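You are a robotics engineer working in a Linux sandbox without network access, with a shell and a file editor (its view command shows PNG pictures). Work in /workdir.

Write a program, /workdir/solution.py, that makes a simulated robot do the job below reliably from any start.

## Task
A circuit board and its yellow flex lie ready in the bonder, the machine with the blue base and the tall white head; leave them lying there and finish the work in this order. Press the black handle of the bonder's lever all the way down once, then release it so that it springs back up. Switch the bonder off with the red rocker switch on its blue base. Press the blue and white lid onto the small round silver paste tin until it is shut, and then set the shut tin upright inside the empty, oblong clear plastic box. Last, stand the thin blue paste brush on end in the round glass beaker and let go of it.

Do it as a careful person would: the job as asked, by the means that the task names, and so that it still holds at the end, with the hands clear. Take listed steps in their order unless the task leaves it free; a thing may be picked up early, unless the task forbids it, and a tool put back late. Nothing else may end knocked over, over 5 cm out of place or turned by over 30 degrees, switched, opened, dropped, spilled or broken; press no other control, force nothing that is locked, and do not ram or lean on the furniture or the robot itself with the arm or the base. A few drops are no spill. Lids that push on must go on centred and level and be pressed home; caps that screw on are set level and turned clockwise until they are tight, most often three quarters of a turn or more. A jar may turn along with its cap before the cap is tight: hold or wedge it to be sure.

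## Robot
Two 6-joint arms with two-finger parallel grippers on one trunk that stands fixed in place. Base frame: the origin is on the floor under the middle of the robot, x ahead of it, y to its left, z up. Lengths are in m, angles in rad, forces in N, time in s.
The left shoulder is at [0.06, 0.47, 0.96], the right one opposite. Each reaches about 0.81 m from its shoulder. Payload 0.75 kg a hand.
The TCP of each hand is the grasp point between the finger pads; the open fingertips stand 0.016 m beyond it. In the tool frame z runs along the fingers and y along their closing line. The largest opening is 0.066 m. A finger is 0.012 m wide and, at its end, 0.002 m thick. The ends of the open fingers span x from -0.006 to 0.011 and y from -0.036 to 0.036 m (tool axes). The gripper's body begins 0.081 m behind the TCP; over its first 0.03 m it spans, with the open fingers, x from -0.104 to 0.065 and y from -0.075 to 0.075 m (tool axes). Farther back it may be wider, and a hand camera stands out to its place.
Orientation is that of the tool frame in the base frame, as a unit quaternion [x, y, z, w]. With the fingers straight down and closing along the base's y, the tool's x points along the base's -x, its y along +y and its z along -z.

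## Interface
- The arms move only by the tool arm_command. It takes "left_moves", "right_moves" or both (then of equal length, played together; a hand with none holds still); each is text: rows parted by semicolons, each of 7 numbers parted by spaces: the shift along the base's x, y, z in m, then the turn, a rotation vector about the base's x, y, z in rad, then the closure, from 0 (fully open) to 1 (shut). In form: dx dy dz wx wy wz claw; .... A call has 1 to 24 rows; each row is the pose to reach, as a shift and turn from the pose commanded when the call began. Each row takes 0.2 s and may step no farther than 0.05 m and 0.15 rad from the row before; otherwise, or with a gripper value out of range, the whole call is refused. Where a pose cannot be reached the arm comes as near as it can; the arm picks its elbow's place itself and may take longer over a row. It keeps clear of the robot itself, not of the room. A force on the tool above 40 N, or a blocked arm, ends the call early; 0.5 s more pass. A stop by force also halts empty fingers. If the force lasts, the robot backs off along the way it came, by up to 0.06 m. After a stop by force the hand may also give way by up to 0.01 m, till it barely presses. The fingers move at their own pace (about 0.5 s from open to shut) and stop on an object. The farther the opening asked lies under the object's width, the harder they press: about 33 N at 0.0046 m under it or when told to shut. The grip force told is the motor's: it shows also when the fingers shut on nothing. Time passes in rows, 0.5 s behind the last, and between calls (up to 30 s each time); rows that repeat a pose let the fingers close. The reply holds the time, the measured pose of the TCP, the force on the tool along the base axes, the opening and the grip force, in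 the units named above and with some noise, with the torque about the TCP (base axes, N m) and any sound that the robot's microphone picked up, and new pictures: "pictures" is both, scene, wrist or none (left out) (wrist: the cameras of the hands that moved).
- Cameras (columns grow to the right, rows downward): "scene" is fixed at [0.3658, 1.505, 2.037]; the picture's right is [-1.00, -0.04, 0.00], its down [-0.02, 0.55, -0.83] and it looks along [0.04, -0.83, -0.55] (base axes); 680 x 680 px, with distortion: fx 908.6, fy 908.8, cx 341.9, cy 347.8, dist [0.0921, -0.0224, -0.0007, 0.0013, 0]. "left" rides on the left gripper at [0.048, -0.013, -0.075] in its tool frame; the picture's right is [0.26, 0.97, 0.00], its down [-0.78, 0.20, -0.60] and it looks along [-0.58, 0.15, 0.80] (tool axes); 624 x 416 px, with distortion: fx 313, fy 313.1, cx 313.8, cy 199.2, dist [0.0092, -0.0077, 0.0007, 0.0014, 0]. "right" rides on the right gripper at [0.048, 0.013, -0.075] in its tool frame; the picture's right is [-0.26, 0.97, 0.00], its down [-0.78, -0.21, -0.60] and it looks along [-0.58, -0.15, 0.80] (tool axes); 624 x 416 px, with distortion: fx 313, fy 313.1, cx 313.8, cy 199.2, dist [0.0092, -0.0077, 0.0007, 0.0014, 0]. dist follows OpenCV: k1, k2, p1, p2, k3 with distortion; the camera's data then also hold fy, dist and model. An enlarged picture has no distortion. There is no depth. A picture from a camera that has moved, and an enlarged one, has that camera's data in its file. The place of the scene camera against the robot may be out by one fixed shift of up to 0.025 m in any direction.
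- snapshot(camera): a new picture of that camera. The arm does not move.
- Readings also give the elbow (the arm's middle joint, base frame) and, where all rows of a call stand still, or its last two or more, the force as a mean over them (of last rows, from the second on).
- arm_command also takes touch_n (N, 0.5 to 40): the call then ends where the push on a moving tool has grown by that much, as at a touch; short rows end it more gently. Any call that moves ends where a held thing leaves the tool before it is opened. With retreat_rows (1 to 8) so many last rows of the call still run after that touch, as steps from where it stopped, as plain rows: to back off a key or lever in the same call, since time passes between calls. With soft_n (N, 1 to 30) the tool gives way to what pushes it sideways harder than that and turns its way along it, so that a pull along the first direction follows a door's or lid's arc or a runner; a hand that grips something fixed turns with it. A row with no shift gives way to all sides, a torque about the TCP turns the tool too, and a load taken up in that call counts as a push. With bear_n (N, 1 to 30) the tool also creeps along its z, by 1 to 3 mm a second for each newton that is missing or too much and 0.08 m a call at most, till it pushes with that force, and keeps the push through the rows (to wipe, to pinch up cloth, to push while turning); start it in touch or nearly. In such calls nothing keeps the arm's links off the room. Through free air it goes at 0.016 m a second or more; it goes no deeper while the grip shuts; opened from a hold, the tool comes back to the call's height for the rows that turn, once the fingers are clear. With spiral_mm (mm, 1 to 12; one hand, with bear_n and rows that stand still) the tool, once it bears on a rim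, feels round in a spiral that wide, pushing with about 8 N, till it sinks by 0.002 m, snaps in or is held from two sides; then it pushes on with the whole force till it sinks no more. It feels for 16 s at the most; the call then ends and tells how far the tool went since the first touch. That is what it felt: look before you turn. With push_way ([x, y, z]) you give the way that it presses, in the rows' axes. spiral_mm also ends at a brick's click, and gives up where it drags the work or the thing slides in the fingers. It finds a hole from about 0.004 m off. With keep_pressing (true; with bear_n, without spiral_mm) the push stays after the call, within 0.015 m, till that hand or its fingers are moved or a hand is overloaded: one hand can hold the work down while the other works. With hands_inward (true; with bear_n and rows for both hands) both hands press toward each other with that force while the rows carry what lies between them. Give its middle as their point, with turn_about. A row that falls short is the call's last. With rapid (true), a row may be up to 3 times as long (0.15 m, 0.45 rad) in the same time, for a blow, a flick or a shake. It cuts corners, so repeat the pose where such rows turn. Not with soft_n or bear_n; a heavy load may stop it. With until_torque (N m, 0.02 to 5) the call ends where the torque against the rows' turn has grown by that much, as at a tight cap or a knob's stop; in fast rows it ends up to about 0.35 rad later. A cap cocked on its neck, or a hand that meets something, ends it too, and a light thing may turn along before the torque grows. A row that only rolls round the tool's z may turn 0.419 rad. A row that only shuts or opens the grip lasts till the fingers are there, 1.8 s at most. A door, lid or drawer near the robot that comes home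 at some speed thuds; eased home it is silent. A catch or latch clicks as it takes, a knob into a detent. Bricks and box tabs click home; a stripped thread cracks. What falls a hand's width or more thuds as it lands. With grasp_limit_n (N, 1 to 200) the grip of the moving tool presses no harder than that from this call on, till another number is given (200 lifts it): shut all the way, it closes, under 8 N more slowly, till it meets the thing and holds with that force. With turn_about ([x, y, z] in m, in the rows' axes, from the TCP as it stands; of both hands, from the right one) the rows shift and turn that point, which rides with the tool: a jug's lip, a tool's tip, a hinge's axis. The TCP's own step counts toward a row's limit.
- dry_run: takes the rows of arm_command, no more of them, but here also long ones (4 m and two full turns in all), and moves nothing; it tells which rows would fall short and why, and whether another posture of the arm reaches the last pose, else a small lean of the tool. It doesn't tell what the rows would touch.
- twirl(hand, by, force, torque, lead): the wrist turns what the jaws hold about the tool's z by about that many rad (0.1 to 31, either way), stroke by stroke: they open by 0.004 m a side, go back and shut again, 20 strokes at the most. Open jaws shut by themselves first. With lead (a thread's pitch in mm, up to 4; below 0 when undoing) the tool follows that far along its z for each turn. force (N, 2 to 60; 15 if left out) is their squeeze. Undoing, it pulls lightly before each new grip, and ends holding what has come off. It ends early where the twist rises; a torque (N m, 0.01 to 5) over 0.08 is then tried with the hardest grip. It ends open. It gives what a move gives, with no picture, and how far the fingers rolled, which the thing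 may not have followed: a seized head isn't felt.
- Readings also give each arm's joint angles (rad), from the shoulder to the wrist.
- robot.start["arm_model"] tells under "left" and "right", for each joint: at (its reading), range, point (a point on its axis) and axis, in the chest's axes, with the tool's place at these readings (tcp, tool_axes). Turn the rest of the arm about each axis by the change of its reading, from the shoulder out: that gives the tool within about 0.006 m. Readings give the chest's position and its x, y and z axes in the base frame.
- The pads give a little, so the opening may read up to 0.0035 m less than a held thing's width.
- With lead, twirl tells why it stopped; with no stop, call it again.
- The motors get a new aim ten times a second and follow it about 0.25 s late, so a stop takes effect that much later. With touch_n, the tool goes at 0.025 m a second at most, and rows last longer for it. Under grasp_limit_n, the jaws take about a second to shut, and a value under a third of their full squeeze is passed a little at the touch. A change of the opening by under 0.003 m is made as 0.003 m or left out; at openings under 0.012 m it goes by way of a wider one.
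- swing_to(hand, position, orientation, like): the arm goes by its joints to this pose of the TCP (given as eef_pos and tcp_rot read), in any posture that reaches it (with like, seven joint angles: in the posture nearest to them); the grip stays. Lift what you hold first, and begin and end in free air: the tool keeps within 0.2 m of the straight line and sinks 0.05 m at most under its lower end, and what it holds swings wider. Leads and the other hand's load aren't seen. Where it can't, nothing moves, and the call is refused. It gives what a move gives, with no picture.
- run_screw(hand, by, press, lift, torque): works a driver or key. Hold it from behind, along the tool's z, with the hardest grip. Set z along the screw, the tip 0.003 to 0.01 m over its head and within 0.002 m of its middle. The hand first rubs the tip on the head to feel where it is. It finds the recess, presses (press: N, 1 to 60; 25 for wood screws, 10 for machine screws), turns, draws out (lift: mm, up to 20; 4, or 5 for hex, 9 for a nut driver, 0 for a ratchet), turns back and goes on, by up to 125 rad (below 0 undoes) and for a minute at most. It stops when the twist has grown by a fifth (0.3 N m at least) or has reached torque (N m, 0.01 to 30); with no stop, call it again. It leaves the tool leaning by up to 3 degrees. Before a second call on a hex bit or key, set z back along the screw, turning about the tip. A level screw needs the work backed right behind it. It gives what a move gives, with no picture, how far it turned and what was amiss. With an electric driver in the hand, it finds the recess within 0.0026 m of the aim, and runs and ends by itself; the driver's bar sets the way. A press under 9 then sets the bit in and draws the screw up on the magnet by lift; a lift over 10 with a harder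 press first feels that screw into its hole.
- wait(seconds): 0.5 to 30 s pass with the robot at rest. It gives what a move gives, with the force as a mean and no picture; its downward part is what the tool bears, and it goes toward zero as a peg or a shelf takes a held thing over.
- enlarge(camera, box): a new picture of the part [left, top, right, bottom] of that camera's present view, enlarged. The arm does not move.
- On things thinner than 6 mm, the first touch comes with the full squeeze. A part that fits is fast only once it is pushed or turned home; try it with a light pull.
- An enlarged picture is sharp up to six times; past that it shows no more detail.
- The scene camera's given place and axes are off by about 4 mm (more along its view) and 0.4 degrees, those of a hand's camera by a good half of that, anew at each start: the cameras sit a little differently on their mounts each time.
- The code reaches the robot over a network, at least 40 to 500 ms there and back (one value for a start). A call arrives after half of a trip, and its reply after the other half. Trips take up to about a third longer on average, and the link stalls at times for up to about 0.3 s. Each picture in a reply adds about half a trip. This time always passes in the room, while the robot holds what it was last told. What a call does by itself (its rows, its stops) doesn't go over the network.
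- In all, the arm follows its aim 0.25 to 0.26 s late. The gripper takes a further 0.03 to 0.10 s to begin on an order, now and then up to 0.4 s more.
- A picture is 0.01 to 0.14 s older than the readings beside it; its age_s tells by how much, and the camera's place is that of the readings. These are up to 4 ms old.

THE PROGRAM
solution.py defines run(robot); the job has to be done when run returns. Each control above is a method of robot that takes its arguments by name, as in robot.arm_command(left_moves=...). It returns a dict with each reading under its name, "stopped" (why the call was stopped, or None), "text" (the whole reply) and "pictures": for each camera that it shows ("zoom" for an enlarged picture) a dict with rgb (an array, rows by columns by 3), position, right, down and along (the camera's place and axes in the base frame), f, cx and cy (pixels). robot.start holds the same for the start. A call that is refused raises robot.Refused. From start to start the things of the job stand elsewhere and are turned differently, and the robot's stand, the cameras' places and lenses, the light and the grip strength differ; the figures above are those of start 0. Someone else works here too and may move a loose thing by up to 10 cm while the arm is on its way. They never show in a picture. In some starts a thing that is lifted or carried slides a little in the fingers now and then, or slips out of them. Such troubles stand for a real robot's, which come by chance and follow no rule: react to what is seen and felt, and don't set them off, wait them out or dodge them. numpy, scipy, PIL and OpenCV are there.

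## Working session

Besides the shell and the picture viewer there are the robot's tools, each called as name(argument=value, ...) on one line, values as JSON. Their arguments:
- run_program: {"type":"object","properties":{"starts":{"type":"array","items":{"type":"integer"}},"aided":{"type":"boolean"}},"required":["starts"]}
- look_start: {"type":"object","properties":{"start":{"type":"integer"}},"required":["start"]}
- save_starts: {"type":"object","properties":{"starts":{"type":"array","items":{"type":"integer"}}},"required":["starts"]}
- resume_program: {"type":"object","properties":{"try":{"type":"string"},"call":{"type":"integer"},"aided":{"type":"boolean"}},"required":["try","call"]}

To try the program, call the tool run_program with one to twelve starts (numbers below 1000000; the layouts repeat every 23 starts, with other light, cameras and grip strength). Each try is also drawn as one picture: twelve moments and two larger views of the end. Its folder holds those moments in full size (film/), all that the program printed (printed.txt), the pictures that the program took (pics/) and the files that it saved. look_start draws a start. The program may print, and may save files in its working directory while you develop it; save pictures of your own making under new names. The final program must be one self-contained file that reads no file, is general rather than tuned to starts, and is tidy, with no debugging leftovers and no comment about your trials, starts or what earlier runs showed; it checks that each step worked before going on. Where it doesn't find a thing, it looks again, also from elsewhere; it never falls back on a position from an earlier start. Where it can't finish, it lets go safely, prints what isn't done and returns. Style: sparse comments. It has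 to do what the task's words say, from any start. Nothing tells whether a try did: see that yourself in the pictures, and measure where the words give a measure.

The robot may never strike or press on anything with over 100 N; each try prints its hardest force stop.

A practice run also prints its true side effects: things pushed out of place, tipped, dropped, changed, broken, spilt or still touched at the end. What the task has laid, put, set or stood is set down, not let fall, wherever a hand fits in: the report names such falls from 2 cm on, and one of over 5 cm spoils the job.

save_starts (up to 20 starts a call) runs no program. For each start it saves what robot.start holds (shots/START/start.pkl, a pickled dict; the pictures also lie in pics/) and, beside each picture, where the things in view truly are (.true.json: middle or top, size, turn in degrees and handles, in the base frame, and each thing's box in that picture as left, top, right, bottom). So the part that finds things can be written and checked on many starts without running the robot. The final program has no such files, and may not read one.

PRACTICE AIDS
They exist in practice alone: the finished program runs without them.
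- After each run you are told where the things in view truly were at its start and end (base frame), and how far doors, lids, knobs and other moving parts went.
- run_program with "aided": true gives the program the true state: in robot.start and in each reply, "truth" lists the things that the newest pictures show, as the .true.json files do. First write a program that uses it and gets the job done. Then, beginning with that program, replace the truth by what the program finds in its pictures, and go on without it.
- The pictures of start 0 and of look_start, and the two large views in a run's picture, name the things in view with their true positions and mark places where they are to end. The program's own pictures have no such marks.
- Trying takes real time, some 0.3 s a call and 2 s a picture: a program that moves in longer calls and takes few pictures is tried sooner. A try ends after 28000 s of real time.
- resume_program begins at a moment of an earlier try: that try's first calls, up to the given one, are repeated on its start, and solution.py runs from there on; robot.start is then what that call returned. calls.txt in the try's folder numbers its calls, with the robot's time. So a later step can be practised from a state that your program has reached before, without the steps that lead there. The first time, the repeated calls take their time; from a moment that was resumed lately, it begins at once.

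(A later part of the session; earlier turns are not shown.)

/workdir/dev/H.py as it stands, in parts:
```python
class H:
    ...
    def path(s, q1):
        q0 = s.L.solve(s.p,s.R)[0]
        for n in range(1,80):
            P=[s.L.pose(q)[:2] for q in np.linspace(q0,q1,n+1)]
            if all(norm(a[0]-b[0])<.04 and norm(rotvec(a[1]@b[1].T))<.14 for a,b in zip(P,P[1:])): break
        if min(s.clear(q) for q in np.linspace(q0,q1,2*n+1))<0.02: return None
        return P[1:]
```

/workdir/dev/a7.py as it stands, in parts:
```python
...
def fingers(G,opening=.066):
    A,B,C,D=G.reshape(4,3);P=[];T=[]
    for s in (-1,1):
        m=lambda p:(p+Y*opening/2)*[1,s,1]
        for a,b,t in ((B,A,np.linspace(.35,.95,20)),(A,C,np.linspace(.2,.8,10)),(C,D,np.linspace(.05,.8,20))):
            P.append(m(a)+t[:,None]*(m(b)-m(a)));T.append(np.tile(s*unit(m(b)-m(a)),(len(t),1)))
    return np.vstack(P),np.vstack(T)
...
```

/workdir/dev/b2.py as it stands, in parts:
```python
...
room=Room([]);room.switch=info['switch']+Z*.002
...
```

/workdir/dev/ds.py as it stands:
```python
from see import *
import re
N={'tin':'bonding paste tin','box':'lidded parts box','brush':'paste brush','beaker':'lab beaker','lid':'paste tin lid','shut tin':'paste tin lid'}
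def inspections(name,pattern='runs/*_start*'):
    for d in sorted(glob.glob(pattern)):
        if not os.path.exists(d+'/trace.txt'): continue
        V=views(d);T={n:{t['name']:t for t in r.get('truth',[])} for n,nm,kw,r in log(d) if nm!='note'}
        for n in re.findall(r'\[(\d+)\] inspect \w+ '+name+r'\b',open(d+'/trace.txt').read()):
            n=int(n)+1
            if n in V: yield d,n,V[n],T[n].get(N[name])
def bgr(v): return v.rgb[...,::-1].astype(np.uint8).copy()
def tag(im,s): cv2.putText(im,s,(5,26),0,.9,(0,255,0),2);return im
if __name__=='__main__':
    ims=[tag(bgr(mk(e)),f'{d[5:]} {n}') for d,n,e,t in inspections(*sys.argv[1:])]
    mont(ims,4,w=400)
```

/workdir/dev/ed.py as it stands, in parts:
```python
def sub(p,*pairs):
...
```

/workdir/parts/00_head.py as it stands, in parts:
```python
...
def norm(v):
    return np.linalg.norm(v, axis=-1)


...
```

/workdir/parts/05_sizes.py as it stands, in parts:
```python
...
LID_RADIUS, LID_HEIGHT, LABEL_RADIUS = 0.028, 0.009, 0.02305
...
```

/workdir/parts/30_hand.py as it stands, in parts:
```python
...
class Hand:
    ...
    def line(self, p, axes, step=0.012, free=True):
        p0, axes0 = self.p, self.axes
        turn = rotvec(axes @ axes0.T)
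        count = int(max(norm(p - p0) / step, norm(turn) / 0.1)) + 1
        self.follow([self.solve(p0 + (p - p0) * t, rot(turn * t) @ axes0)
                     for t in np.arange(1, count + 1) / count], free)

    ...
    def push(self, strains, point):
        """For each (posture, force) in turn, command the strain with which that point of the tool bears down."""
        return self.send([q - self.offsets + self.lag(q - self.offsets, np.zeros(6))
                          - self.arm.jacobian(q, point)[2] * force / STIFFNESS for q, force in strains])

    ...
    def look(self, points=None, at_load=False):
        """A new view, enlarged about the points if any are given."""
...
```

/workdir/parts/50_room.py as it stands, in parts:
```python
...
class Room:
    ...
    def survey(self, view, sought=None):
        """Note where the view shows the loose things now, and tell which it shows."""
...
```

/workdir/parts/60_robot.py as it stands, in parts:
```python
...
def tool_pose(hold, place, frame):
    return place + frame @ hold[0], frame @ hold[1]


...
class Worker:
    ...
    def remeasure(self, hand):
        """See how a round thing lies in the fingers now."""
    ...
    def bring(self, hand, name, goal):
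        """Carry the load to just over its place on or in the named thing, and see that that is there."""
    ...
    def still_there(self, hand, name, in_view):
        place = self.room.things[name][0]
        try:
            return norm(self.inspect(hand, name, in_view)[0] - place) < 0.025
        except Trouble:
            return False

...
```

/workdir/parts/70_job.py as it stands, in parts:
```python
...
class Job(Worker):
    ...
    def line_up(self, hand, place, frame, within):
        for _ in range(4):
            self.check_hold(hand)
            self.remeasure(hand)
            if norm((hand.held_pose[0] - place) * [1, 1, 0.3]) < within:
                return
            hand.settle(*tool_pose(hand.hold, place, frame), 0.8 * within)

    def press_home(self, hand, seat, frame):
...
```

```bash
cd /workdir && cat parts/70_job.py; cat dev/build.sh dev/ed.py dev/rec.py dev/trace.py
```

```text
# ---------------------------------------------------------------- the job

BRUSH_LEAN = 0.4


class Job(Worker):
    def __init__(self, robot):
        super().__init__(robot)
        self.lever_pressed = False
        self.marks_when_on = None
        self.tin_carried = self.brush_carried = False

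    def nearest(self, point):
        return min(self.hands, key=lambda hand: norm(point - hand.arm.shoulder))

    def see_handle(self, hand, toward):
        room, rest = self.room, self.room.on_bonder(HANDLE)
        points = room.on_bonder(HANDLE + list(itertools.product([0], (-0.06, 0, 0.06), (-0.02, 0.02))))
        for distance in (0.18, 0.24, 0.14):
            self.go(hand, room.viewpoint(hand, points, distance, (0.6, 0.9, 1.2), toward, facing=()))
            handle = fit_handle(hand.look(), rest, room.yaw)
            if handle is not None:
                return handle
        raise Trouble("the lever's handle is not seen in its raised place")

    def work_lever(self):
        room = self.room
        handle, sideways = room.on_bonder(HANDLE), heading(room.yaw + np.pi / 2)
        hand, lever = self.nearest(handle), handle - room.on_bonder(PIVOT)
        shapes, underside = room.obstacles(hand, ("handle", "other arm")), np.array([0.016, 0, -0.018])

        def pose(angle, axes):
            """The shut fingers lie across the top of the handle."""
            top = handle - lever + rot(-sideways * angle) @ lever + HANDLE_RADIUS * Z
            return top - 0.01 * sideways - axes @ underside, axes

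        def posture(angle):
            return hand.solve(*pose(angle, axes), False)

        axes = max((attitude(room.yaw + turn, np.pi / 2 - 0.2) for turn in np.arange(-3, 5) * 0.1),
                   key=lambda a: room.rate(hand, [pose(t, a) for t in np.linspace(-0.03, LEVER_TRAVEL, 9)], shapes, 0.0))
        top = pose(0, axes)[0]
        before = hand.solve(top + 0.02 * Z - 0.07 * axes[:, 2], axes, False)
        hand.grip(0.0)
        if not self.lever_pressed:
            handle = self.see_handle(hand, before)
            self.go(hand, before)
            above = pose(0, axes)[0] + 0.012 * Z
            hand.settle(above, axes, 0.003)
            try:
                hand.follow([posture(angle) for angle in np.arange(0, 0.85, 0.04)], free=False)
                ramp = zip(np.linspace(0.85, LEVER_TRAVEL, 20), np.linspace(1, 10, 20))
                hand.push([(posture(angle), force) for angle, force in ramp], underside)
                for force in (14, 18, 22, 26):
                    height = hand.p[2]
                    hand.push([(posture(LEVER_TRAVEL), force)] * 3, underside)
                    if force > 14 and abs(hand.p[2] - height) < 0.001 and height < pose(LEVER_TRAVEL, axes)[0][2] + 0.01:
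                        self.lever_pressed = True
                        break
                hand.push([(posture(LEVER_TRAVEL), force) for force in (12, 8, 4, 0)], underside)
            finally:
                hand.follow([posture(angle) for angle in np.arange(LEVER_TRAVEL, 0, -0.04)
                             if pose(angle, axes)[0][2] > hand.p[2]] + [hand.solve(above, axes, False), before], free=False)
        if not self.lever_pressed:
            raise Trouble("the lever did not come to its stop")
        self.see_handle(hand, before)

    def switch_off(self):
        room, hand = self.room, self.nearest(self.room.switch)
        face, tip = room.switch + 0.003 * Z, PAD + FINGERTIP * Z
        shapes = room.obstacles(hand, ("base", "other arm"))
        axes = max((attitude(room.yaw + turn, lean) for turn in (0, -0.3, 0.3) for lean in (0.15, 0.3, 0.45)),
                   key=lambda a: room.rate(hand, [(face - a @ (tip + back * Z), a) for back in (0, 0.04)], shapes) - 3 * a[2, 2])
        over = face - axes @ (tip + 0.04 * Z)

        def read_marks():
            for back in (0, 0.02, 0.04):
                hand.settle(over - back * axes[:, 2], axes, 0.003)
                hand.grip(OPEN)
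                marks = switch_marks(hand.look(face + circle(0.025)), face)
                if marks:
                    return marks[0], marks[1] - marks[0]
            raise Trouble("the marks on the switch are not to be seen")

        self.go(hand, room.posture(hand, over, axes))
        off, toward_on = read_marks()
        self.marks_when_on = self.marks_when_on or norm(toward_on)
        for inward in (0.001, -0.002, 0.004):
            p = off + inward * unit(toward_on) - axes @ tip
            hand.grip(0.0)
            hand.settle(p + 0.012 * Z, axes, 0.0015)
            hand.heard = ""
            hand.line(p - 0.004 * Z, axes, 0.004, free=False)
            hand.push([(hand.q, force) for force in (2, 4, 6, 8, 8, 8, 4, 0)], tip)
            hand.line(p + 0.015 * Z, axes, free=False)
            off, toward_on = read_marks()
            if "click" in hand.heard or norm(toward_on) > 1.1 * self.marks_when_on:
                return
        raise Trouble("the switch did not go over")

    def shut_tin(self):
        room = self.room
        hand = self.fetch("lid", self.onto_tin)
        for _ in range(3):
            self.remeasure(hand)
            seat, frame = self.bring(hand, "tin", self.onto_tin)[-1]
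            self.line_up(hand, seat + 0.012 * Z, frame, 0.0008)
            if self.press_home(hand, seat, frame):
                hand.relax()
                self.let_go(hand)
                del room.things["lid"]
                room.things["shut tin"] = room.things.pop("tin")
                room.loose = ["shut tin", "box", "brush", "beaker"]
                return
            hand.line(hand.p + 0.03 * Z, hand.axes, free=False)
            self.check_hold(hand)
        raise Trouble("the lid does not go home")

    def line_up(self, hand, place, frame, within):
        for _ in range(4):
            self.check_hold(hand)
            self.remeasure(hand)
            if norm((hand.held_pose[0] - place) * [1, 1, 0.3]) < within:
                return
            hand.settle(*tool_pose(hand.hold, place, frame), 0.8 * within)

    def press_home(self, hand, seat, frame):
        hand.heard = ""
        hand.line(*tool_pose(hand.hold, seat, frame), 0.004, free=False)
        q, middle = hand.q, (LID_HEIGHT * Z - hand.hold[0]) @ hand.hold[1]
        for force in (5, 10, 15, 20, 25):
            snapped = "snap" in hand.heard
            if not hand.push([(q, force - 2.5), (q, force), (q, force)], middle) or snapped:
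                break
        hand.push([(q, share * force) for share in (0.5, 0.25, 0.1)], middle)
        self.check_hold(hand)
        self.remeasure(hand)
        place, axes = hand.held_pose
        slack = 0.004 if "snap" in hand.heard else 0.0015
        return abs(place[2] - seat[2]) < slack and norm(axes[:2, 2]) < slack / LID_RADIUS

    def tin_in_box(self):
        (box, yaw), (tin, _) = self.room.things["box"], self.room.things["shut tin"]
        return np.all(np.abs((tin - box) @ rot(Z * yaw)) < np.r_[BOX_HALF - 0.015, 0.02])

    def box_tin(self):
        room = self.room
        if "lid" in room.loose:
            self.shut_tin()
        if self.tin_carried and not self.holder:
            self.find("box")
            self.find("shut tin")
            if self.tin_in_box():
                return
        self.tin_carried = True
        hand = self.fetch("shut tin", self.into_box)
        self.remeasure(hand)
        left_behind = measure(hand.look(), "tin", np.r_[hand.held_pose[0][:2], room.height], 0.0, 0.25)
        if left_behind:
            room.things["tin"] = left_behind
            room.loose[:1] = "lid", "tin"
            hand.held, hand.hold = "lid", (hand.hold[0] - (SHUT_HEIGHT - LID_HEIGHT) * Z, hand.hold[1])
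            raise Trouble("the lid has come off")
        over, floor = self.bring(hand, "box", self.into_box)
        self.line_up(hand, *over, 0.002)
        self.set_down(hand, floor, 0.085)
        self.inspect(hand, "shut tin")
        self.inspect(hand, "box")
        if not self.tin_in_box():
            raise Trouble("the tin is not in the box")

    def side_views(self, watcher, frame):
        """Views of the beaker and what is over it, across the brush's plane, from the present place first."""
        room = self.room
        for distance, slope in ((None, 0), (0.36, 0.5), (0.44, 0.7), (0.3, 0.3)):
            foot = room.things["beaker"][0]
            points = np.vstack([foot + circle(0.05, 20), outline_of("beaker", foot)[::2],
                                np.linspace(foot, foot + 0.29 * unit(Z + frame[:, 0]), 60)])
            if distance:
                watcher.grip(OPEN)
                room.travel(watcher, room.viewpoint(watcher, points, distance, (0.1, 0.3, 0.5, 0.7, 0.9), None, OVER_ALL,
                                                    (slope * Z, 0.65 * frame[:, 1])))
            if distance or np.abs(watcher.angles - watcher.home).max() > 0.1:
                yield watcher.look(points)

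    def watch_brush(self, hand):
        """See with the other hand's camera where the beaker is and how the brush lies in the fingers."""
        self.check_hold(hand)
        watcher, (place, frame) = hand.other, hand.held_pose
        pinch = hand.p + hand.axes @ (PAD + 0.01 * Z)
        for view in self.side_views(watcher, frame):
            fit = fit_brush(view, place + BRUSH_RADIUS * frame[:, 2], frame[:, 0], frame[:, 1], 0.5)
            there = self.still_there(watcher, "beaker", 0.5) or "beaker" in self.room.survey(watcher.look())
            if not there:
                print("DEV beaker not confirmed")
            if fit and norm(np.cross(fit[0] - pinch, fit[1])) < 0.025:
                frame = turn_onto(frame[:, 0], fit[1]) @ frame
                hand.hold = (hand.p - fit[0]) @ frame + BRUSH_RADIUS * Z, frame.T @ hand.axes
                return
        raise Trouble("the brush and the beaker are not seen together")

    def brush_stands(self, view):
        """Whether the view shows the brush leaning on the beaker's rim from inside."""
        floor = self.room.things["beaker"][0] + BEAKER_FLOOR * Z
        for side in circle(1, 12):
            axis = unit(Z + 0.6 * side)
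            middle = floor - (BEAKER_RADIUS - 0.008) * side + BRUSH_END * axis
            fit = fit_brush(view, middle, axis, unit(np.cross(axis, np.cross(axis, middle - view.position))))
            if fit and fit[2] > 0.6 and norm(fit[0] - middle) < 0.015:
                return True
        return False

    def stand_brush(self):
        room = self.room
        if self.brush_carried and not self.holder:
            foot = self.find("beaker")[0]
            room.things["brush"], room.standing = (foot, 0.0), True
            hand = self.nearest(foot)
            self.go(hand, room.viewpoint(hand, np.vstack([foot + circle(0.03), foot + 0.2 * Z + circle(0.09)]), 0.36,
                                         above=OVER_ALL, facing=(0.4 * Z,)))
            room.standing = self.brush_stands(hand.look())
            if room.standing:
                return
            del room.things["brush"]
        hand = self.fetch("brush", self.into_beaker)
        self.carry(hand, self.way_to(hand, self.into_beaker))
        self.brush_carried = True
        for _ in range(4):
            self.watch_brush(hand)
            over, bottom = self.way_to(hand, self.into_beaker)
            if norm(hand.held_pose[0] - over[0]) > 0.03 or norm(rotvec(hand.held_pose[1] @ over[1].T)) > 0.25:
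                self.carry(hand, [over])
                continue
            hand.settle(*tool_pose(hand.hold, *over), 0.003)
            hand.line(*tool_pose(hand.hold, *bottom), 0.008, free=False)
            self.watch_brush(hand)
            place, frame = hand.held_pose
            end = place + frame @ [-BRUSH_END, 0, BRUSH_RADIUS] - room.things["beaker"][0]
            if norm(end[:2]) < BEAKER_RADIUS and end[2] < BEAKER_FLOOR + 0.02:
                hand.line(hand.p - max(end[2] - BEAKER_FLOOR, 0.001) * Z, hand.axes, free=False)
                self.let_go(hand, 0.06)
                room.things["brush"], room.standing = room.things["beaker"], True
                if any(map(self.brush_stands, self.side_views(hand.other, frame))):
                    return
                raise Trouble("the brush did not stay in the beaker")
            hand.line(*tool_pose(hand.hold, *over))
        raise Trouble("the brush does not go into the beaker")

    def onto_tin(self):
        return descents(self.room.things["tin"][0] + (SHUT_HEIGHT - LID_HEIGHT) * Z)

    def into_box(self):
        place, yaw = self.room.things["box"]
        yaws = [yaw + side * np.pi / 2 + turn for side in (-1, 1) for turn in (-0.2, 0, 0.2)]
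        return descents(place + BOX_FLOOR * Z, yaws, BOX_HEIGHT + 0.015)

    def into_beaker(self):
        """The brush goes in bristles up, and ends all but leaning on the rim."""
        place, ways = self.room.things["beaker"][0], []
        back = BEAKER_RADIUS - 0.011 - (BEAKER_HEIGHT - BEAKER_FLOOR) * np.tan(BRUSH_LEAN)
        for yaw in np.copysign(np.arange(0.4, 1.5, 0.2), -place[1]):
            frame = rot(Z * yaw) @ rot(Y * (BRUSH_LEAN - np.pi / 2))
            ends = (place + (BEAKER_HEIGHT + 0.025) * Z - 0.005 * heading(yaw),
                    place + BEAKER_FLOOR * Z + back * heading(yaw))
            ways.append([(end + frame @ [BRUSH_END, 0, -BRUSH_RADIUS], frame) for end in ends])
        return ways

    def recover(self):
        """Set down what is held, and lift the hands off the bench."""
        for hand in self.hands if self.room.switch is not None else ():
            self.check_hold(hand)
            if hand.held:
                self.put_aside(hand)
            if hand.p[2] < self.room.height + 0.04:
                hand.grip(min(hand.opening + 0.02, OPEN))
                hand.line(hand.p - 0.04 * hand.axes[:, 2], hand.axes, free=False)

    def put_aside(self, hand):
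        lowest = (hand.p + hand.load[:, :3] @ hand.axes.T)[:, 2].min()
        if self.room.clearance(hand, hand.q, self.room.obstacles(hand), round(hand.opening, 2)) < 0.01:
            self.lift(hand, max(self.room.height + LIFT[hand.held] - lowest, 0.03))
        for ways in self.free_places(hand.held, hand.p):
            rating, way = self.best_way(hand, hand.held, hand.hold, ways)
            if rating > 0:
                self.carry(hand, way)
                self.set_down(hand, way[-1])
                return
        raise Trouble(f"there is no place to set the {hand.held} down")


def attempt(robot, action, times, between=None):
    for _ in range(times):
        try:
            action()
            return True
        except (Trouble, robot.Refused) as trouble:
            print(f"Trouble: {trouble}")
            if between:
                attempt(robot, between, 3)
    return False


def run(robot):
    job = Job(robot)
    steps = [("find the bonder", job.get_bearings), ("press and release the lever", job.work_lever),
             ("switch the bonder off", job.switch_off), ("shut the tin", job.shut_tin),
             ("set the tin in the box", job.box_tin), ("stand the brush in the beaker", job.stand_brush)]
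    while steps and attempt(robot, steps[0][1], 5, job.recover):
        steps.pop(0)
    for hand in job.hands if job.room.switch is not None else ():
        attempt(robot, functools.partial(job.park, hand), 2)
    print("Not done: " + "; ".join(label for label, _ in steps) if steps else "All steps are done.")
cd /workdir; cat parts/[0-9]*.py dev/rec.py "$@" > solution.py; python3 -c "import solution"
def sub(p,*pairs):
    p='/workdir/parts/'+p if '/' not in p else p
    s=open(p).read()
    for a,b in pairs:
        if isinstance(a,tuple):
            i=s.index(a[0]);j=s.index(a[1],i) if a[1] else len(s);s=s[:i]+b+s[j:]
        else:
            assert a in s,a
            s=s.replace(a,b)
    open(p,'w').write(s)


class Recorder:
    def __init__(self, robot):
        import pickle
        self.robot, self.start, self.Refused, self.n = robot, robot.start, robot.Refused, 0
        self.f = open('log.pkl', 'wb')
        self.dump('start', {}, robot.start)

    def dump(self, name, kw, r):
        import pickle
        r = {k: v for k, v in r.items() if k != 'pictures'} | {'pictures': {c: {k: v for k, v in p.items() if k != 'rgb'} for c, p in r['pictures'].items()}}
        pickle.dump((self.n, name, kw, r), self.f); self.f.flush()

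    def note(self, **kw):
        self.dump('note', kw, {'pictures': {}})

    def __getattr__(self, name):
        def call(**kw):
            self.n += 1
            r = getattr(self.robot, name)(**kw)
            self.dump(name, kw, r)
            return r
        return call


def _trace():
    import time
    out = open('trace.txt', 'w'); depth = [0]
    np.set_printoptions(precision=1, suppress=True, linewidth=200)
    def fmt(v):
        if isinstance(v, Hand): return v.side
        if isinstance(v, np.ndarray): return str(v * 1000) if v.shape == (3,) else ('q' + ','.join('%.2f' % x for x in v) if v.shape == (6,) else 'x' + str(v[:, 0] * 100) + 'z' + str(v[:, 2] * 100) if v.shape == (3, 3) else '.')
        if isinstance(v, (tuple, list)): return '(' + ' '.join(map(fmt, v[:5])) + ')'
        if isinstance(v, (float, np.floating)): return '%.3f' % v
        if isinstance(v, (str, bool, int, np.bool_)) or v is None: return str(v)
        return '.'
    def wrap_(cls, name):
        f = getattr(cls, name)
        def g(self, *a, **k):
            print(' ' * depth[0] + f'[{_rec[0].n}] {name}', *map(fmt, a), file=out, flush=True); depth[0] += 1
            try:
                r = f(self, *a, **k)
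                h = a[0] if a and isinstance(a[0], Hand) and a[0].held else None
                if r is not None or h: print(' ' * depth[0] + f'-> {fmt(r)}', *(('held', fmt(h.held_pose), 'hold', fmt(h.hold[0]), h.opening, h.heard) if h else ()), file=out, flush=True)
                return r
            except Exception as e:
                print(' ' * depth[0] + f'!! [{_rec[0].n}] {e!r}', file=out, flush=True); raise
            finally: depth[0] -= 1
        setattr(cls, name, g)
    quiet = ('other', 'nearest', 'best_way', 'workable', 'guesses', 'free_places', 'onto_tin', 'into_box', 'into_beaker', 'check_hold', 'park', 'go', 'scene', 'way_to')
    for cls in (Worker, Job):
        for name, f in list(vars(cls).items()):
            if callable(f) and name[0] != '_' and name not in quiet: wrap_(cls, name)
    wrap_(Room, 'survey'); wrap_(Room, 'travel')
    look = Hand.look
    def look2(self, *a, **k):
        v = look(self, *a, **k); _rec[0].note(view=self.side, position=v.position, axes=v.axes, free=np.packbits(v.free > 0), things=dict(_rec[1].room.things), switch=_rec[1].room.switch,
            yaw=_rec[1].room.yaw, hands=[{k: x for k, x in vars(h).items() if k not in ('robot', 'told', 'arm', 'other')} | {'shoulder': h.arm.shoulder} for h in _rec[1].hands]); return v
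    Hand.look = look2
    init = Job.__init__
    def init2(self, robot): init(self, robot); _rec.append(self)
    Job.__init__ = init2


_rec, _run = [], run


def run(robot):
    _rec.append(Recorder(robot)); _trace(); _run(_rec[0])
```

```bash
cd /workdir && cat dev/t_beaker.py; cat dev/ds2.py; cat dev/see.py; ls runs | tail -30
```

```text
from ds import *
import see
fo=see.fit_outline;last=[0]
def spy(*a,**k):
    r=fo(*a,**k);last[0]=r[1]/max(r[2],1e-3);return r
see.fit_outline=spy
for d,n,e,t in inspections('beaker',*sys.argv[1:2]):
    if not t: continue
    v=mk(e);w=state(d,e);h=[h for h in w.hands if h.side==e[1]['view']][0]
    for part in finger_parts(h.other.opening):
        c=h.other.p+part@h.other.axes.T
        if ((c-v.position)@v.axes[:,2]).min()>.1: v.hide(c,.005*v.scale(c[0]))
    p,y=e[1]['things']['beaker'];out=[]
    for nudge in np.vstack([0*Z,np.eye(3),-np.eye(3)])*.008:
        f=see.measure(v,'beaker',p+nudge,y);out.append(('%.2f'%last[0])[1:]+(str(((f[0]-np.r_[t['centre'][:2],.85])*1000).round().astype(int).tolist()).replace(' ','') if f and not any('[' in o for o in out) else '+' if f else ''))
    bad=[]
    for s in circle(.025,8):
        last[0]=0;see.measure(v,'beaker',p+s,y,.5);bad.append(last[0])
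    print(d[5:],n,'%.1f'%unit(v.position-p)[2],*out,'false %.2f'%max(bad))
from ds import *
name=sys.argv[1];ims=[]
for d,n,e,t in list(inspections(*sys.argv[1:3]))[eval('np.s_[%s]'%(sys.argv[3] if len(sys.argv)>3 else ':'))]:
    v=mk(e);im=bgr(v);f=measure(v,name,*e[1]['things'][name],.15)
    if f: draw(im,v,outline_of(name,*f)[::2],(0,0,255))
    ims.append(tag(im,f'{d[5:]} {n} '+(str(((f[0]-np.r_[t['centre'][:2],.85])*1000).round()) if f and t else '')))
mont(ims,4,w=400)
import glob,time
exec(''.join(open(f).read() for f in sorted(glob.glob('parts/[0-9]*.py'))))
from util import *
def rundir(d): return d if '/' in d else sorted(glob.glob('runs/*_start'+d))[-1]
def views(d):
    L=log(rundir(d));out={};last=None
    for n,name,kw,r in L:
        if r['pictures']: last=r
        if name=='note' and 'view' in kw: out[n]=(last,kw)
    return out
def mk(e):
    last,kw=e;v=View(pic(last),kw['position'],kw['axes']);v.free=np.unpackbits(kw['free'])[:v.free.size].reshape(v.free.shape).astype(np.float32);return v
def state(d,e):
    kw=e[1];w=Job(Replay(rundir(d)));w.room.switch,w.room.yaw,w.room.things=kw['switch'],kw['yaw'],dict(kw['things'])
    for h,s in zip(w.hands,kw['hands']): vars(h).update(s);h.arm.shoulder=s['shoulder']
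    return w
def draw(im,v,P,col):
    for p in np.clip(v.pixels(P),-999,9999): cv2.circle(im,(int(p[0]*16),int(p[1]*16)),20,col,-1,cv2.LINE_AA,4)
def show(d,ns,cols=3,w=500):
    V=views(d);ims=[]
    for n in ns:
        if n not in V: continue
        v=mk(V[n]);im=v.rgb[...,::-1].astype(np.uint8).copy()
        cv2.drawContours(im,cv2.findContours((v.free<.5).astype(np.uint8),cv2.RETR_LIST,cv2.CHAIN_APPROX_NONE)[0],-1,(0,160,160),1)
        for k,(p,y) in V[n][1]['things'].items(): draw(im,v,outline_of(k,p,y)[::3],(0,0,255))
        cv2.putText(im,str(n),(5,22),0,.8,(0,255,0),2);ims.append(im)
    return ims
if __name__=='__main__':
    ims=[]
    for a in sys.argv[1:]:
        d,r=a.split(':');ims+=show(d,[n for x in r.split(',') for n in range(int(x.split('-')[0]),int(x.split('-')[-1])+1)])
    mont(ims,4 if len(ims)>6 else 3,w=400 if len(ims)>6 else 500)
003_start5
004_start6
005_start4
006_start6
007_start1
008_start1
008_start4
009_start1
009_start4
010_start1
010_start4
010_start6
011_start0
011_start10
011_start2
011_start7
012_start12
012_start14
012_start17
012_start3
012_start5
```

```bash
cd /workdir && cat dev/ds.py; python3 dev/t_beaker.py 'runs/01[012]*' 2>&1 | tail -70
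```

```text
from see import *
import re
N={'tin':'bonding paste tin','box':'lidded parts box','brush':'paste brush','beaker':'lab beaker','lid':'paste tin lid','shut tin':'paste tin lid'}
def inspections(name,pattern='runs/*_start*'):
    for d in sorted(glob.glob(pattern)):
        if not os.path.exists(d+'/trace.txt'): continue
        V=views(d);T={n:{t['name']:t for t in r.get('truth',[])} for n,nm,kw,r in log(d) if nm!='note'}
        for n in re.findall(r'\[(\d+)\] inspect \w+ '+name+r'\b',open(d+'/trace.txt').read()):
            n=int(n)+1
            if n in V: yield d,n,V[n],T[n].get(N[name])
def bgr(v): return v.rgb[...,::-1].astype(np.uint8).copy()
def tag(im,s): cv2.putText(im,s,(5,26),0,.9,(0,255,0),2);return im
if __name__=='__main__':
    ims=[tag(bgr(mk(e)),f'{d[5:]} {n}') for d,n,e,t in inspections(*sys.argv[1:])]
    mont(ims,4,w=400)
010_start1 146 0.8 .65[2,0,2] .61+ .64+ .61+ .64+ .60 .64+ false 0.61
010_start1 167 0.9 .82[4,3,5] .79+ .81+ .83+ .83+ .79+ .79+ false 0.22
010_start1 185 0.9 .82[4,3,5] .79+ .81+ .82+ .79+ .81+ .79+ false 0.43
010_start1 213 0.8 .83[3,5,4] .83+ .83+ .83+ .83+ .83+ .83+ false 0.69
010_start1 231 0.9 .84[5,3,2] .84+ .88+ .87+ .70+ .84+ .84+ false 0.29
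010_start1 245 0.8 .83[5,-5,8] .85+ .81+ .85+ .62+ .83+ .83+ false 0.38
010_start4 292 0.8 .62[-1,-2,7] .67+ .67+ .64+ .64+ .65+ .67+ false 0.68
010_start4 313 0.9 .89[4,2,4] .89+ .88+ .89+ .89+ .90+ .88+ false 0.21
010_start4 340 0.9 .83[5,3,4] .85+ .85+ .85+ .85+ .86+ .85+ false 0.40
010_start4 360 0.8 .92[4,6,4] .89+ .92+ .90+ .92+ .89+ .89+ false 0.92
010_start4 389 0.9 .86[6,1,5] .86+ .88+ .85+ .86+ .88+ .89+ false 0.24
010_start4 410 0.7 .65[5,-2,5] .60 .64+ .58 .62+ .60 .64+ false 0.61
010_start4 424 0.9 .79[4,-1,7] .78+ .78+ .78+ .78+ .79+ .79+ false 0.49
010_start4 446 0.8 .81[4,0,7] .85+ .82+ .37 .85+ .81+ .82+ false 0.51
010_start4 476 0.8 .88[5,-1,6] .88+ .88+ .86+ .86+ .86+ .88+ false 0.88
010_start4 500 0.8 .83[4,-1,6] .83+ .83+ .47 .83+ .85+ .82+ false 0.54
011_start0 307 0.8 .82[0,0,2] .85+ .83+ .85+ .79+ .85+ .85+ false 0.38
011_start0 348 0.9 .89[0,-1,0] .89+ .89+ .89+ .89+ .89+ .89+ false 0.22
011_start0 390 0.8 .83[1,0,1] .83+ .83+ .83+ .83+ .83+ .83+ false 0.30
011_start0 432 0.9 .89[0,0,0] .89+ .89+ .89+ .89+ .89+ .89+ false 0.19
011_start10 214 0.8 .76[-3,-4,7] .69+ .76+ .78+ .78+ .68+ .72+ false 0.43
011_start10 268 0.9 .79[-1,-3,7] .85+ .79+ .81+ .89+ .81+ .79+ false 0.78
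011_start10 285 0.9 .89[-3,-3,1] .89+ .89+ .89+ .89+ .89+ .89+ false 0.20
011_start10 345 1.0 .82[-2,1,-2] .82+ .83+ .79+ .83+ .83+ .83+ false 0.26
011_start7 298 0.9 .88[-3,-4,1] .86+ .88+ .86+ .88+ .89+ .88+ false 0.26
011_start7 328 0.8 .89[-3,-5,1] .89+ .88+ .88+ .88+ .88+ .88+ false 0.44
011_start7 347 0.8 .88[-3,-4,1] .88+ .88+ .88+ .89+ .88+ .88+ false 0.56
011_start7 366 0.8 .89[-3,-4,1] .88+ .86+ .88+ .88+ .90+ .88+ false 0.50
012_start17 194 0.6 .42 .62[4,2,-3] .74+ .18 .22 .15 .76+ false 0.71
012_start17 198 0.6 .76[5,2,-3] .78+ .76+ .76+ .76+ .78+ .76+ false 0.29
012_start3 176 0.7 .51 .21 .58 .08 .60 .11 .58 false 0.58
012_start3 181 0.7 .41 .29 .62[-17,11,3] .00 .62+ .18 .62+ false 0.65
012_start5 186 0.6 .67[-4,2,-1] .22 .65+ .17 .65+ .64+ .65+ false 0.65
012_start5 190 0.6 .81[-6,5,1] .82+ .81+ .81+ .81+ .82+ .80+ false 0.23
```

```bash
cd /workdir && python3 dev/ds2.py beaker 'runs/012*' 2>&1 | tail
```

```text
(no output)
```

View /workdir/view/a.png

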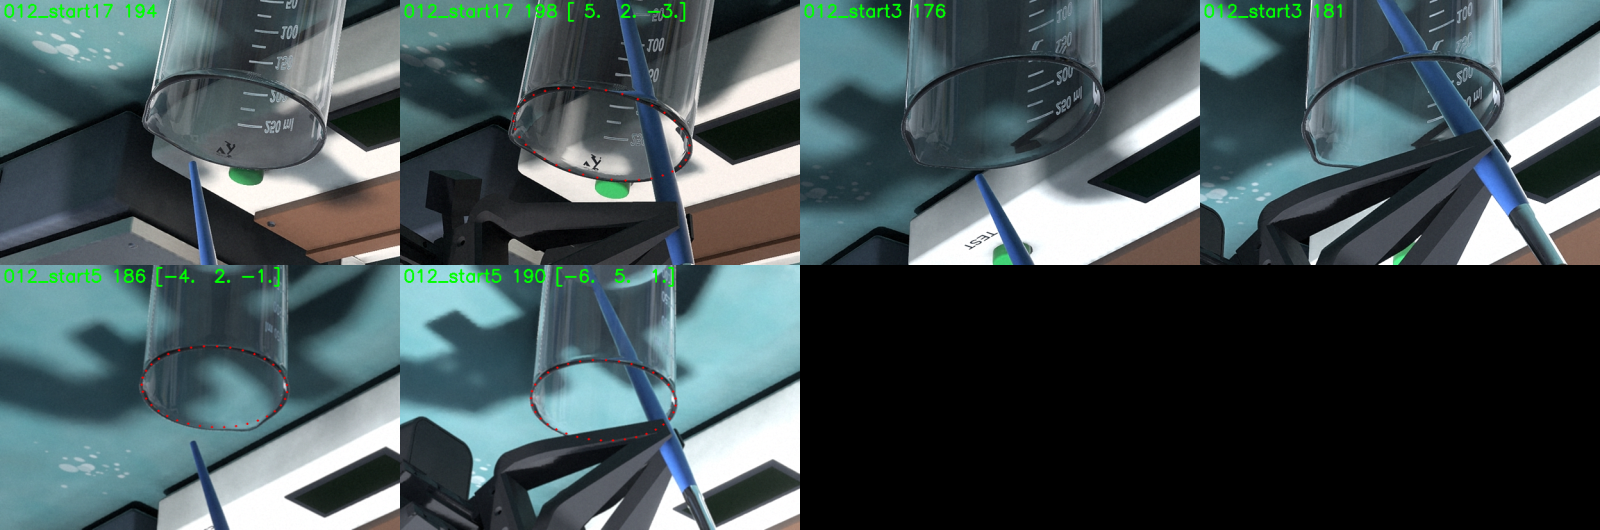

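```bash
cd /workdir && cat dev/press.py; python3 dev/press.py 'runs/01[12]*' 2>&1 | tail -60
```

```text
from ds import *
for d in sorted(glob.glob(sys.argv[1])):
    if not os.path.exists(d+'/trace.txt'): continue
    L=[e for e in log(d) if e[1]!='note']
    for n,side in re.findall(r'\[(\d+)\] press_home (\w+)',open(d+'/trace.txt').read()):
        n=int(n);T=lambda k:{t['name']:t for t in L[k][3].get('truth',[])}
        def rel(k):
            t=T(k)
            return (np.subtract(t['paste tin lid']['centre'],t['bonding paste tin']['centre'])*1000,t['paste tin lid'].get('tilt')) if 'paste tin lid' in t and 'bonding paste tin' in t else None
        out=[];k=n+1
        while k<len(L) and k<n+12 and (L[k][1]=='arm_command'):
            r=L[k][3];out.append('%.1f/%d%s'%((r[side+'_eef_pos'][2]-L[n+1][3][side+'_eef_pos'][2])*1000,r[side+'_contact_force'][2],'S' if r.get('heard') else ''));k+=1
        print(d[5:],n,side[0],rel(n),rel(n+1),*out,rel(k))
011_start0 135 l (array([-3., -1., 19.]), 1) (array([-1.,  0., 12.]), 1) 0.0/6 -0.1/4 -0.5/15 -5.7/21S -5.6/20 -4.1/-1 (array([0., 0., 7.]), 0)
011_start10 98 l (array([-1., -2., 20.]), 1) (array([ 1., -3., 15.]), 1) 0.0/8 -0.3/2 -0.7/14 -1.0/20 -1.2/26 -1.4/28 -0.8/5 (array([ 1., -3., 13.]), 1)
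011_start10 120 l (array([ 0., -1., 20.]), 1) (array([ 1., -1., 13.]), 1) 0.0/4 -0.3/0 -1.7/7 -5.0/13 -6.7/22S -6.7/27 -6.2/-5 (array([0., 0., 7.]), 0)
011_start2 89 r (array([-2., -1., 19.]), 1) (array([-2.,  0., 12.]), 1) 0.0/0 -0.1/7 -0.7/9 -2.5/12 -6.5/21S -6.8/28 -5.6/-3 (array([0., 0., 7.]), 1)
011_start7 103 r (array([-2., -2., 17.]), 0) (array([-2., -2., 13.]), 1) 0.0/1 -0.6/4 -3.3/12 -3.7/21 -4.5/27 -15.3/32 -12.8/-3 (array([-4., -4., 11.]), 12)
011_start7 155 l (array([-2., -1., 20.]), 1) (array([-1.,  0., 12.]), 2) 0.0/-3 -0.4/6 -4.6/7 -5.8/15S -5.9/23 -5.6/-3 (array([0., 0., 7.]), 0)
012_start12 89 l (array([ 1.,  0., 17.]), 0) (array([1., 0., 8.]), 0) 0.0/-1 0.0/5 0.0/11 -0.8/19S -0.7/25 -1.0/-1 (array([0., 0., 7.]), 0)
012_start17 95 r (array([-1.,  0., 19.]), 0) (array([0., 1., 8.]), 1) 0.0/-2 -0.2/5 -0.8/11 -1.4/20S -1.6/27 -1.9/-1 (array([0., 0., 7.]), 0)
012_start3 96 l (array([-1., -1., 18.]), 0) (array([ 2., -2., 12.]), 1) 0.0/5 0.3/3 -0.1/11 -1.0/21 -6.8/18S -7.1/23 -6.3/-1 (array([0., 0., 7.]), 1)
012_start5 91 r (array([ 0.,  0., 17.]), 0) (array([ 3.,  0., 13.]), 0) 0.0/2 -0.6/8 -0.5/11 -2.8/19 -3.4/27 -10.3/31S -9.7/1 (array([0., 0., 7.]), 2)
```

```bash
cd /workdir && grep -n "inspect .* beaker" runs/011_start0/trace.txt runs/011_start7/trace.txt | head -20; grep -n "stand_brush" -A60 runs/012_start5/trace.txt | cut -c1-220 | tail -45
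```

```text
runs/011_start0/trace.txt:409:  [306] inspect right beaker
runs/011_start0/trace.txt:480:  [347] inspect right beaker
runs/011_start0/trace.txt:551:  [389] inspect right beaker
runs/011_start0/trace.txt:622:  [431] inspect right beaker
runs/011_start7/trace.txt:360:  [297] inspect right beaker
runs/011_start7/trace.txt:408:  [327] inspect right beaker
runs/011_start7/trace.txt:450:  [346] inspect right beaker
runs/011_start7/trace.txt:492:  [365] inspect right beaker
168-  [165] pick right brush ([17.5  0.  16. ] x[100.  -0.   0.]z[   0.    0. -100.]) (([389.5 -60.6 884.2] x[-60.9 -79.3   0. ]z[  0.   0. 100.]) ([389.5 -60.6 849.2] x[-60.9 -79.3   0. ]z[  0.   0. 100.]))
169-   [166] travel right q0.90,0.59,1.21,0.00,1.33,-0.02
170-   [168] survey .
171-    -> ()
172-   [168] inspect right brush 0.200
173-    -> ([388.7 -60.  849.2] -2.225)
174-   [169] inspect right brush 0.200
175-    -> ([388.7 -60.  849.2] -2.225)
176-   [171] inspect right brush 0.200
177-    -> ([388.7 -60.  849.2] -2.225)
178-   [177] inspect right brush 0.200
179-    -> ([387.5 -61.6 852.5] -2.210)
180-   [179] lift right 0.129
181-    -> None held ([388.1 -61.3 979.7] x[-60.9 -79.3  -0.2]z[ -0.2  -0.1 100. ]) hold [14.5  0.  16.2] 0.008 snap
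182-   -> None held ([388.1 -61.3 979.7] x[-60.9 -79.3  -0.2]z[ -0.2  -0.1 100. ]) hold [14.5  0.  16.2] 0.008 snap
183-  -> right
184- [180] carry right (([ 425.1 -199.7 1074.4] x[ 6.6 38.4 92.1]z[-15.7 -90.8  38.9]) ([ 423.6 -208.5  961.4] x[ 6.6 38.4 92.1]z[-15.7 -90.8  38.9]))
185-  [180] travel right q0.25,-0.02,1.89,1.26,1.07,1.44
186-   -> None held ([ 424.8 -200.3 1074.5] x[ 6.4 39.6 91.6]z[-15.1 -90.3  40.1]) hold [14.5  0.  16.2] 0.008 snap
187-  -> None held ([ 424.8 -200.3 1074.5] x[ 6.4 39.6 91.6]z[-15.1 -90.3  40.1]) hold [14.5  0.  16.2] 0.008 snap
188- [182] watch_brush right
189-  [182] side_views left x[ 6.4 39.6 91.6]z[-15.1 -90.3  40.1]
190-   -> .
191-  [183] travel left q-1.36,0.12,1.00,0.03,1.93,-0.27
192-  [185] still_there left beaker 0.500
193-   [185] inspect left beaker 0.500
194-    -> ([ 419.3 -234.7  849.4] -0.000)
195-   -> True
196-  -> None held ([ 425.  -199.2 1072. ] x[ 6.1 37.8 92.4]z[-15.2 -91.1  38.3]) hold [16.7  0.  17.9] 0.008 snap
197- [188] watch_brush right
198-  [188] side_views left x[ 7.1 38.7 91.9]z[-15.8 -90.6  39.3]
199-   -> .
200-  [189] still_there left beaker 0.500
201-   [189] inspect left beaker 0.500
202-    -> ([ 418.4 -233.8  850.3] -0.000)
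203-   -> True
204-  -> None held ([ 425.3 -202.7  955.8] x[ 7.3 39.6 91.5]z[-15.7 -90.2  40.2]) hold [18.6  0.  18.1] 0.008 snap
205- [191] let_go right 0.060
206-  [191] forget_load right
207- [193] side_views left x[ 7.3 39.6 91.5]z[-15.7 -90.2  40.2]
208-  -> .
209- [194] brush_stands .
210-  -> True
211-[194] travel left q0.00,-0.34,1.59,-0.01,1.84,0.01
212-[195] travel right q0.00,-0.35,1.59,0.02,1.90,-0.04
```

```bash
cd /workdir && cp -r parts parts_bak3 && cat > /tmp/e.py <<'E'
import sys; sys.path.insert(0,'/workdir/dev')
from ed import sub
sub('70_job.py',
('''        for _ in range(3):
            self.remeasure(hand)
            seat, frame = self.bring(hand, "tin", self.onto_tin)[-1]
            self.line_up(hand, seat + 0.012 * Z, frame, 0.0008)
            if self.press_home(hand, seat, frame):''','''        for hardest in (20, 25, 25):
            self.remeasure(hand)
            seat, frame = self.bring(hand, "tin", self.onto_tin)[-1]
            self.line_up(hand, seat + 0.011 * Z, frame, 0.0008)
            if self.press_home(hand, seat, frame, hardest):'''),
(('    def press_home','        hand.push([(q, share'),'''    def press_home(self, hand, seat, frame, hardest):
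        hand.heard = ""
        hand.line(*tool_pose(hand.hold, seat + 0.005 * Z, frame), 0.004, free=False)
        q, middle = hand.q, (LID_HEIGHT * Z - hand.hold[0]) @ hand.hold[1]
        for force in range(5, hardest + 1, 5):
            snapped = "snap" in hand.heard
            if not hand.push([(q, force - 2.5), (q, force), (q, force)], middle) or snapped:
                break
'''),
(('            there = self.still_there(watcher','                frame = turn_onto'),'''            if fit and norm(np.cross(fit[0] - pinch, fit[1])) < 0.025 and self.see_beaker((hand, watcher)):
'''),
('''    def watch_brush(self, hand):
        """See with the other hand's camera where the beaker is and how the brush lies in the fingers."""''','''    def see_beaker(self, hands):
        return (any(self.still_there(hand, "beaker", 0.4) for hand in hands)
                or any("beaker" in self.room.survey(hand.look()) for hand in hands))

    def watch_brush(self, hand):
        """See where the beaker is and, with the other hand's camera, how the brush lies in the fingers."""'''),
('except (Trouble, robot.Refused) as trouble:','except (Trouble, robot.Refused, LookupError, ValueError, cv2.error) as trouble:'),
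)
E
python3 /tmp/e.py && sh dev/build.sh dev/trace.py
```

```text
(no output)
```

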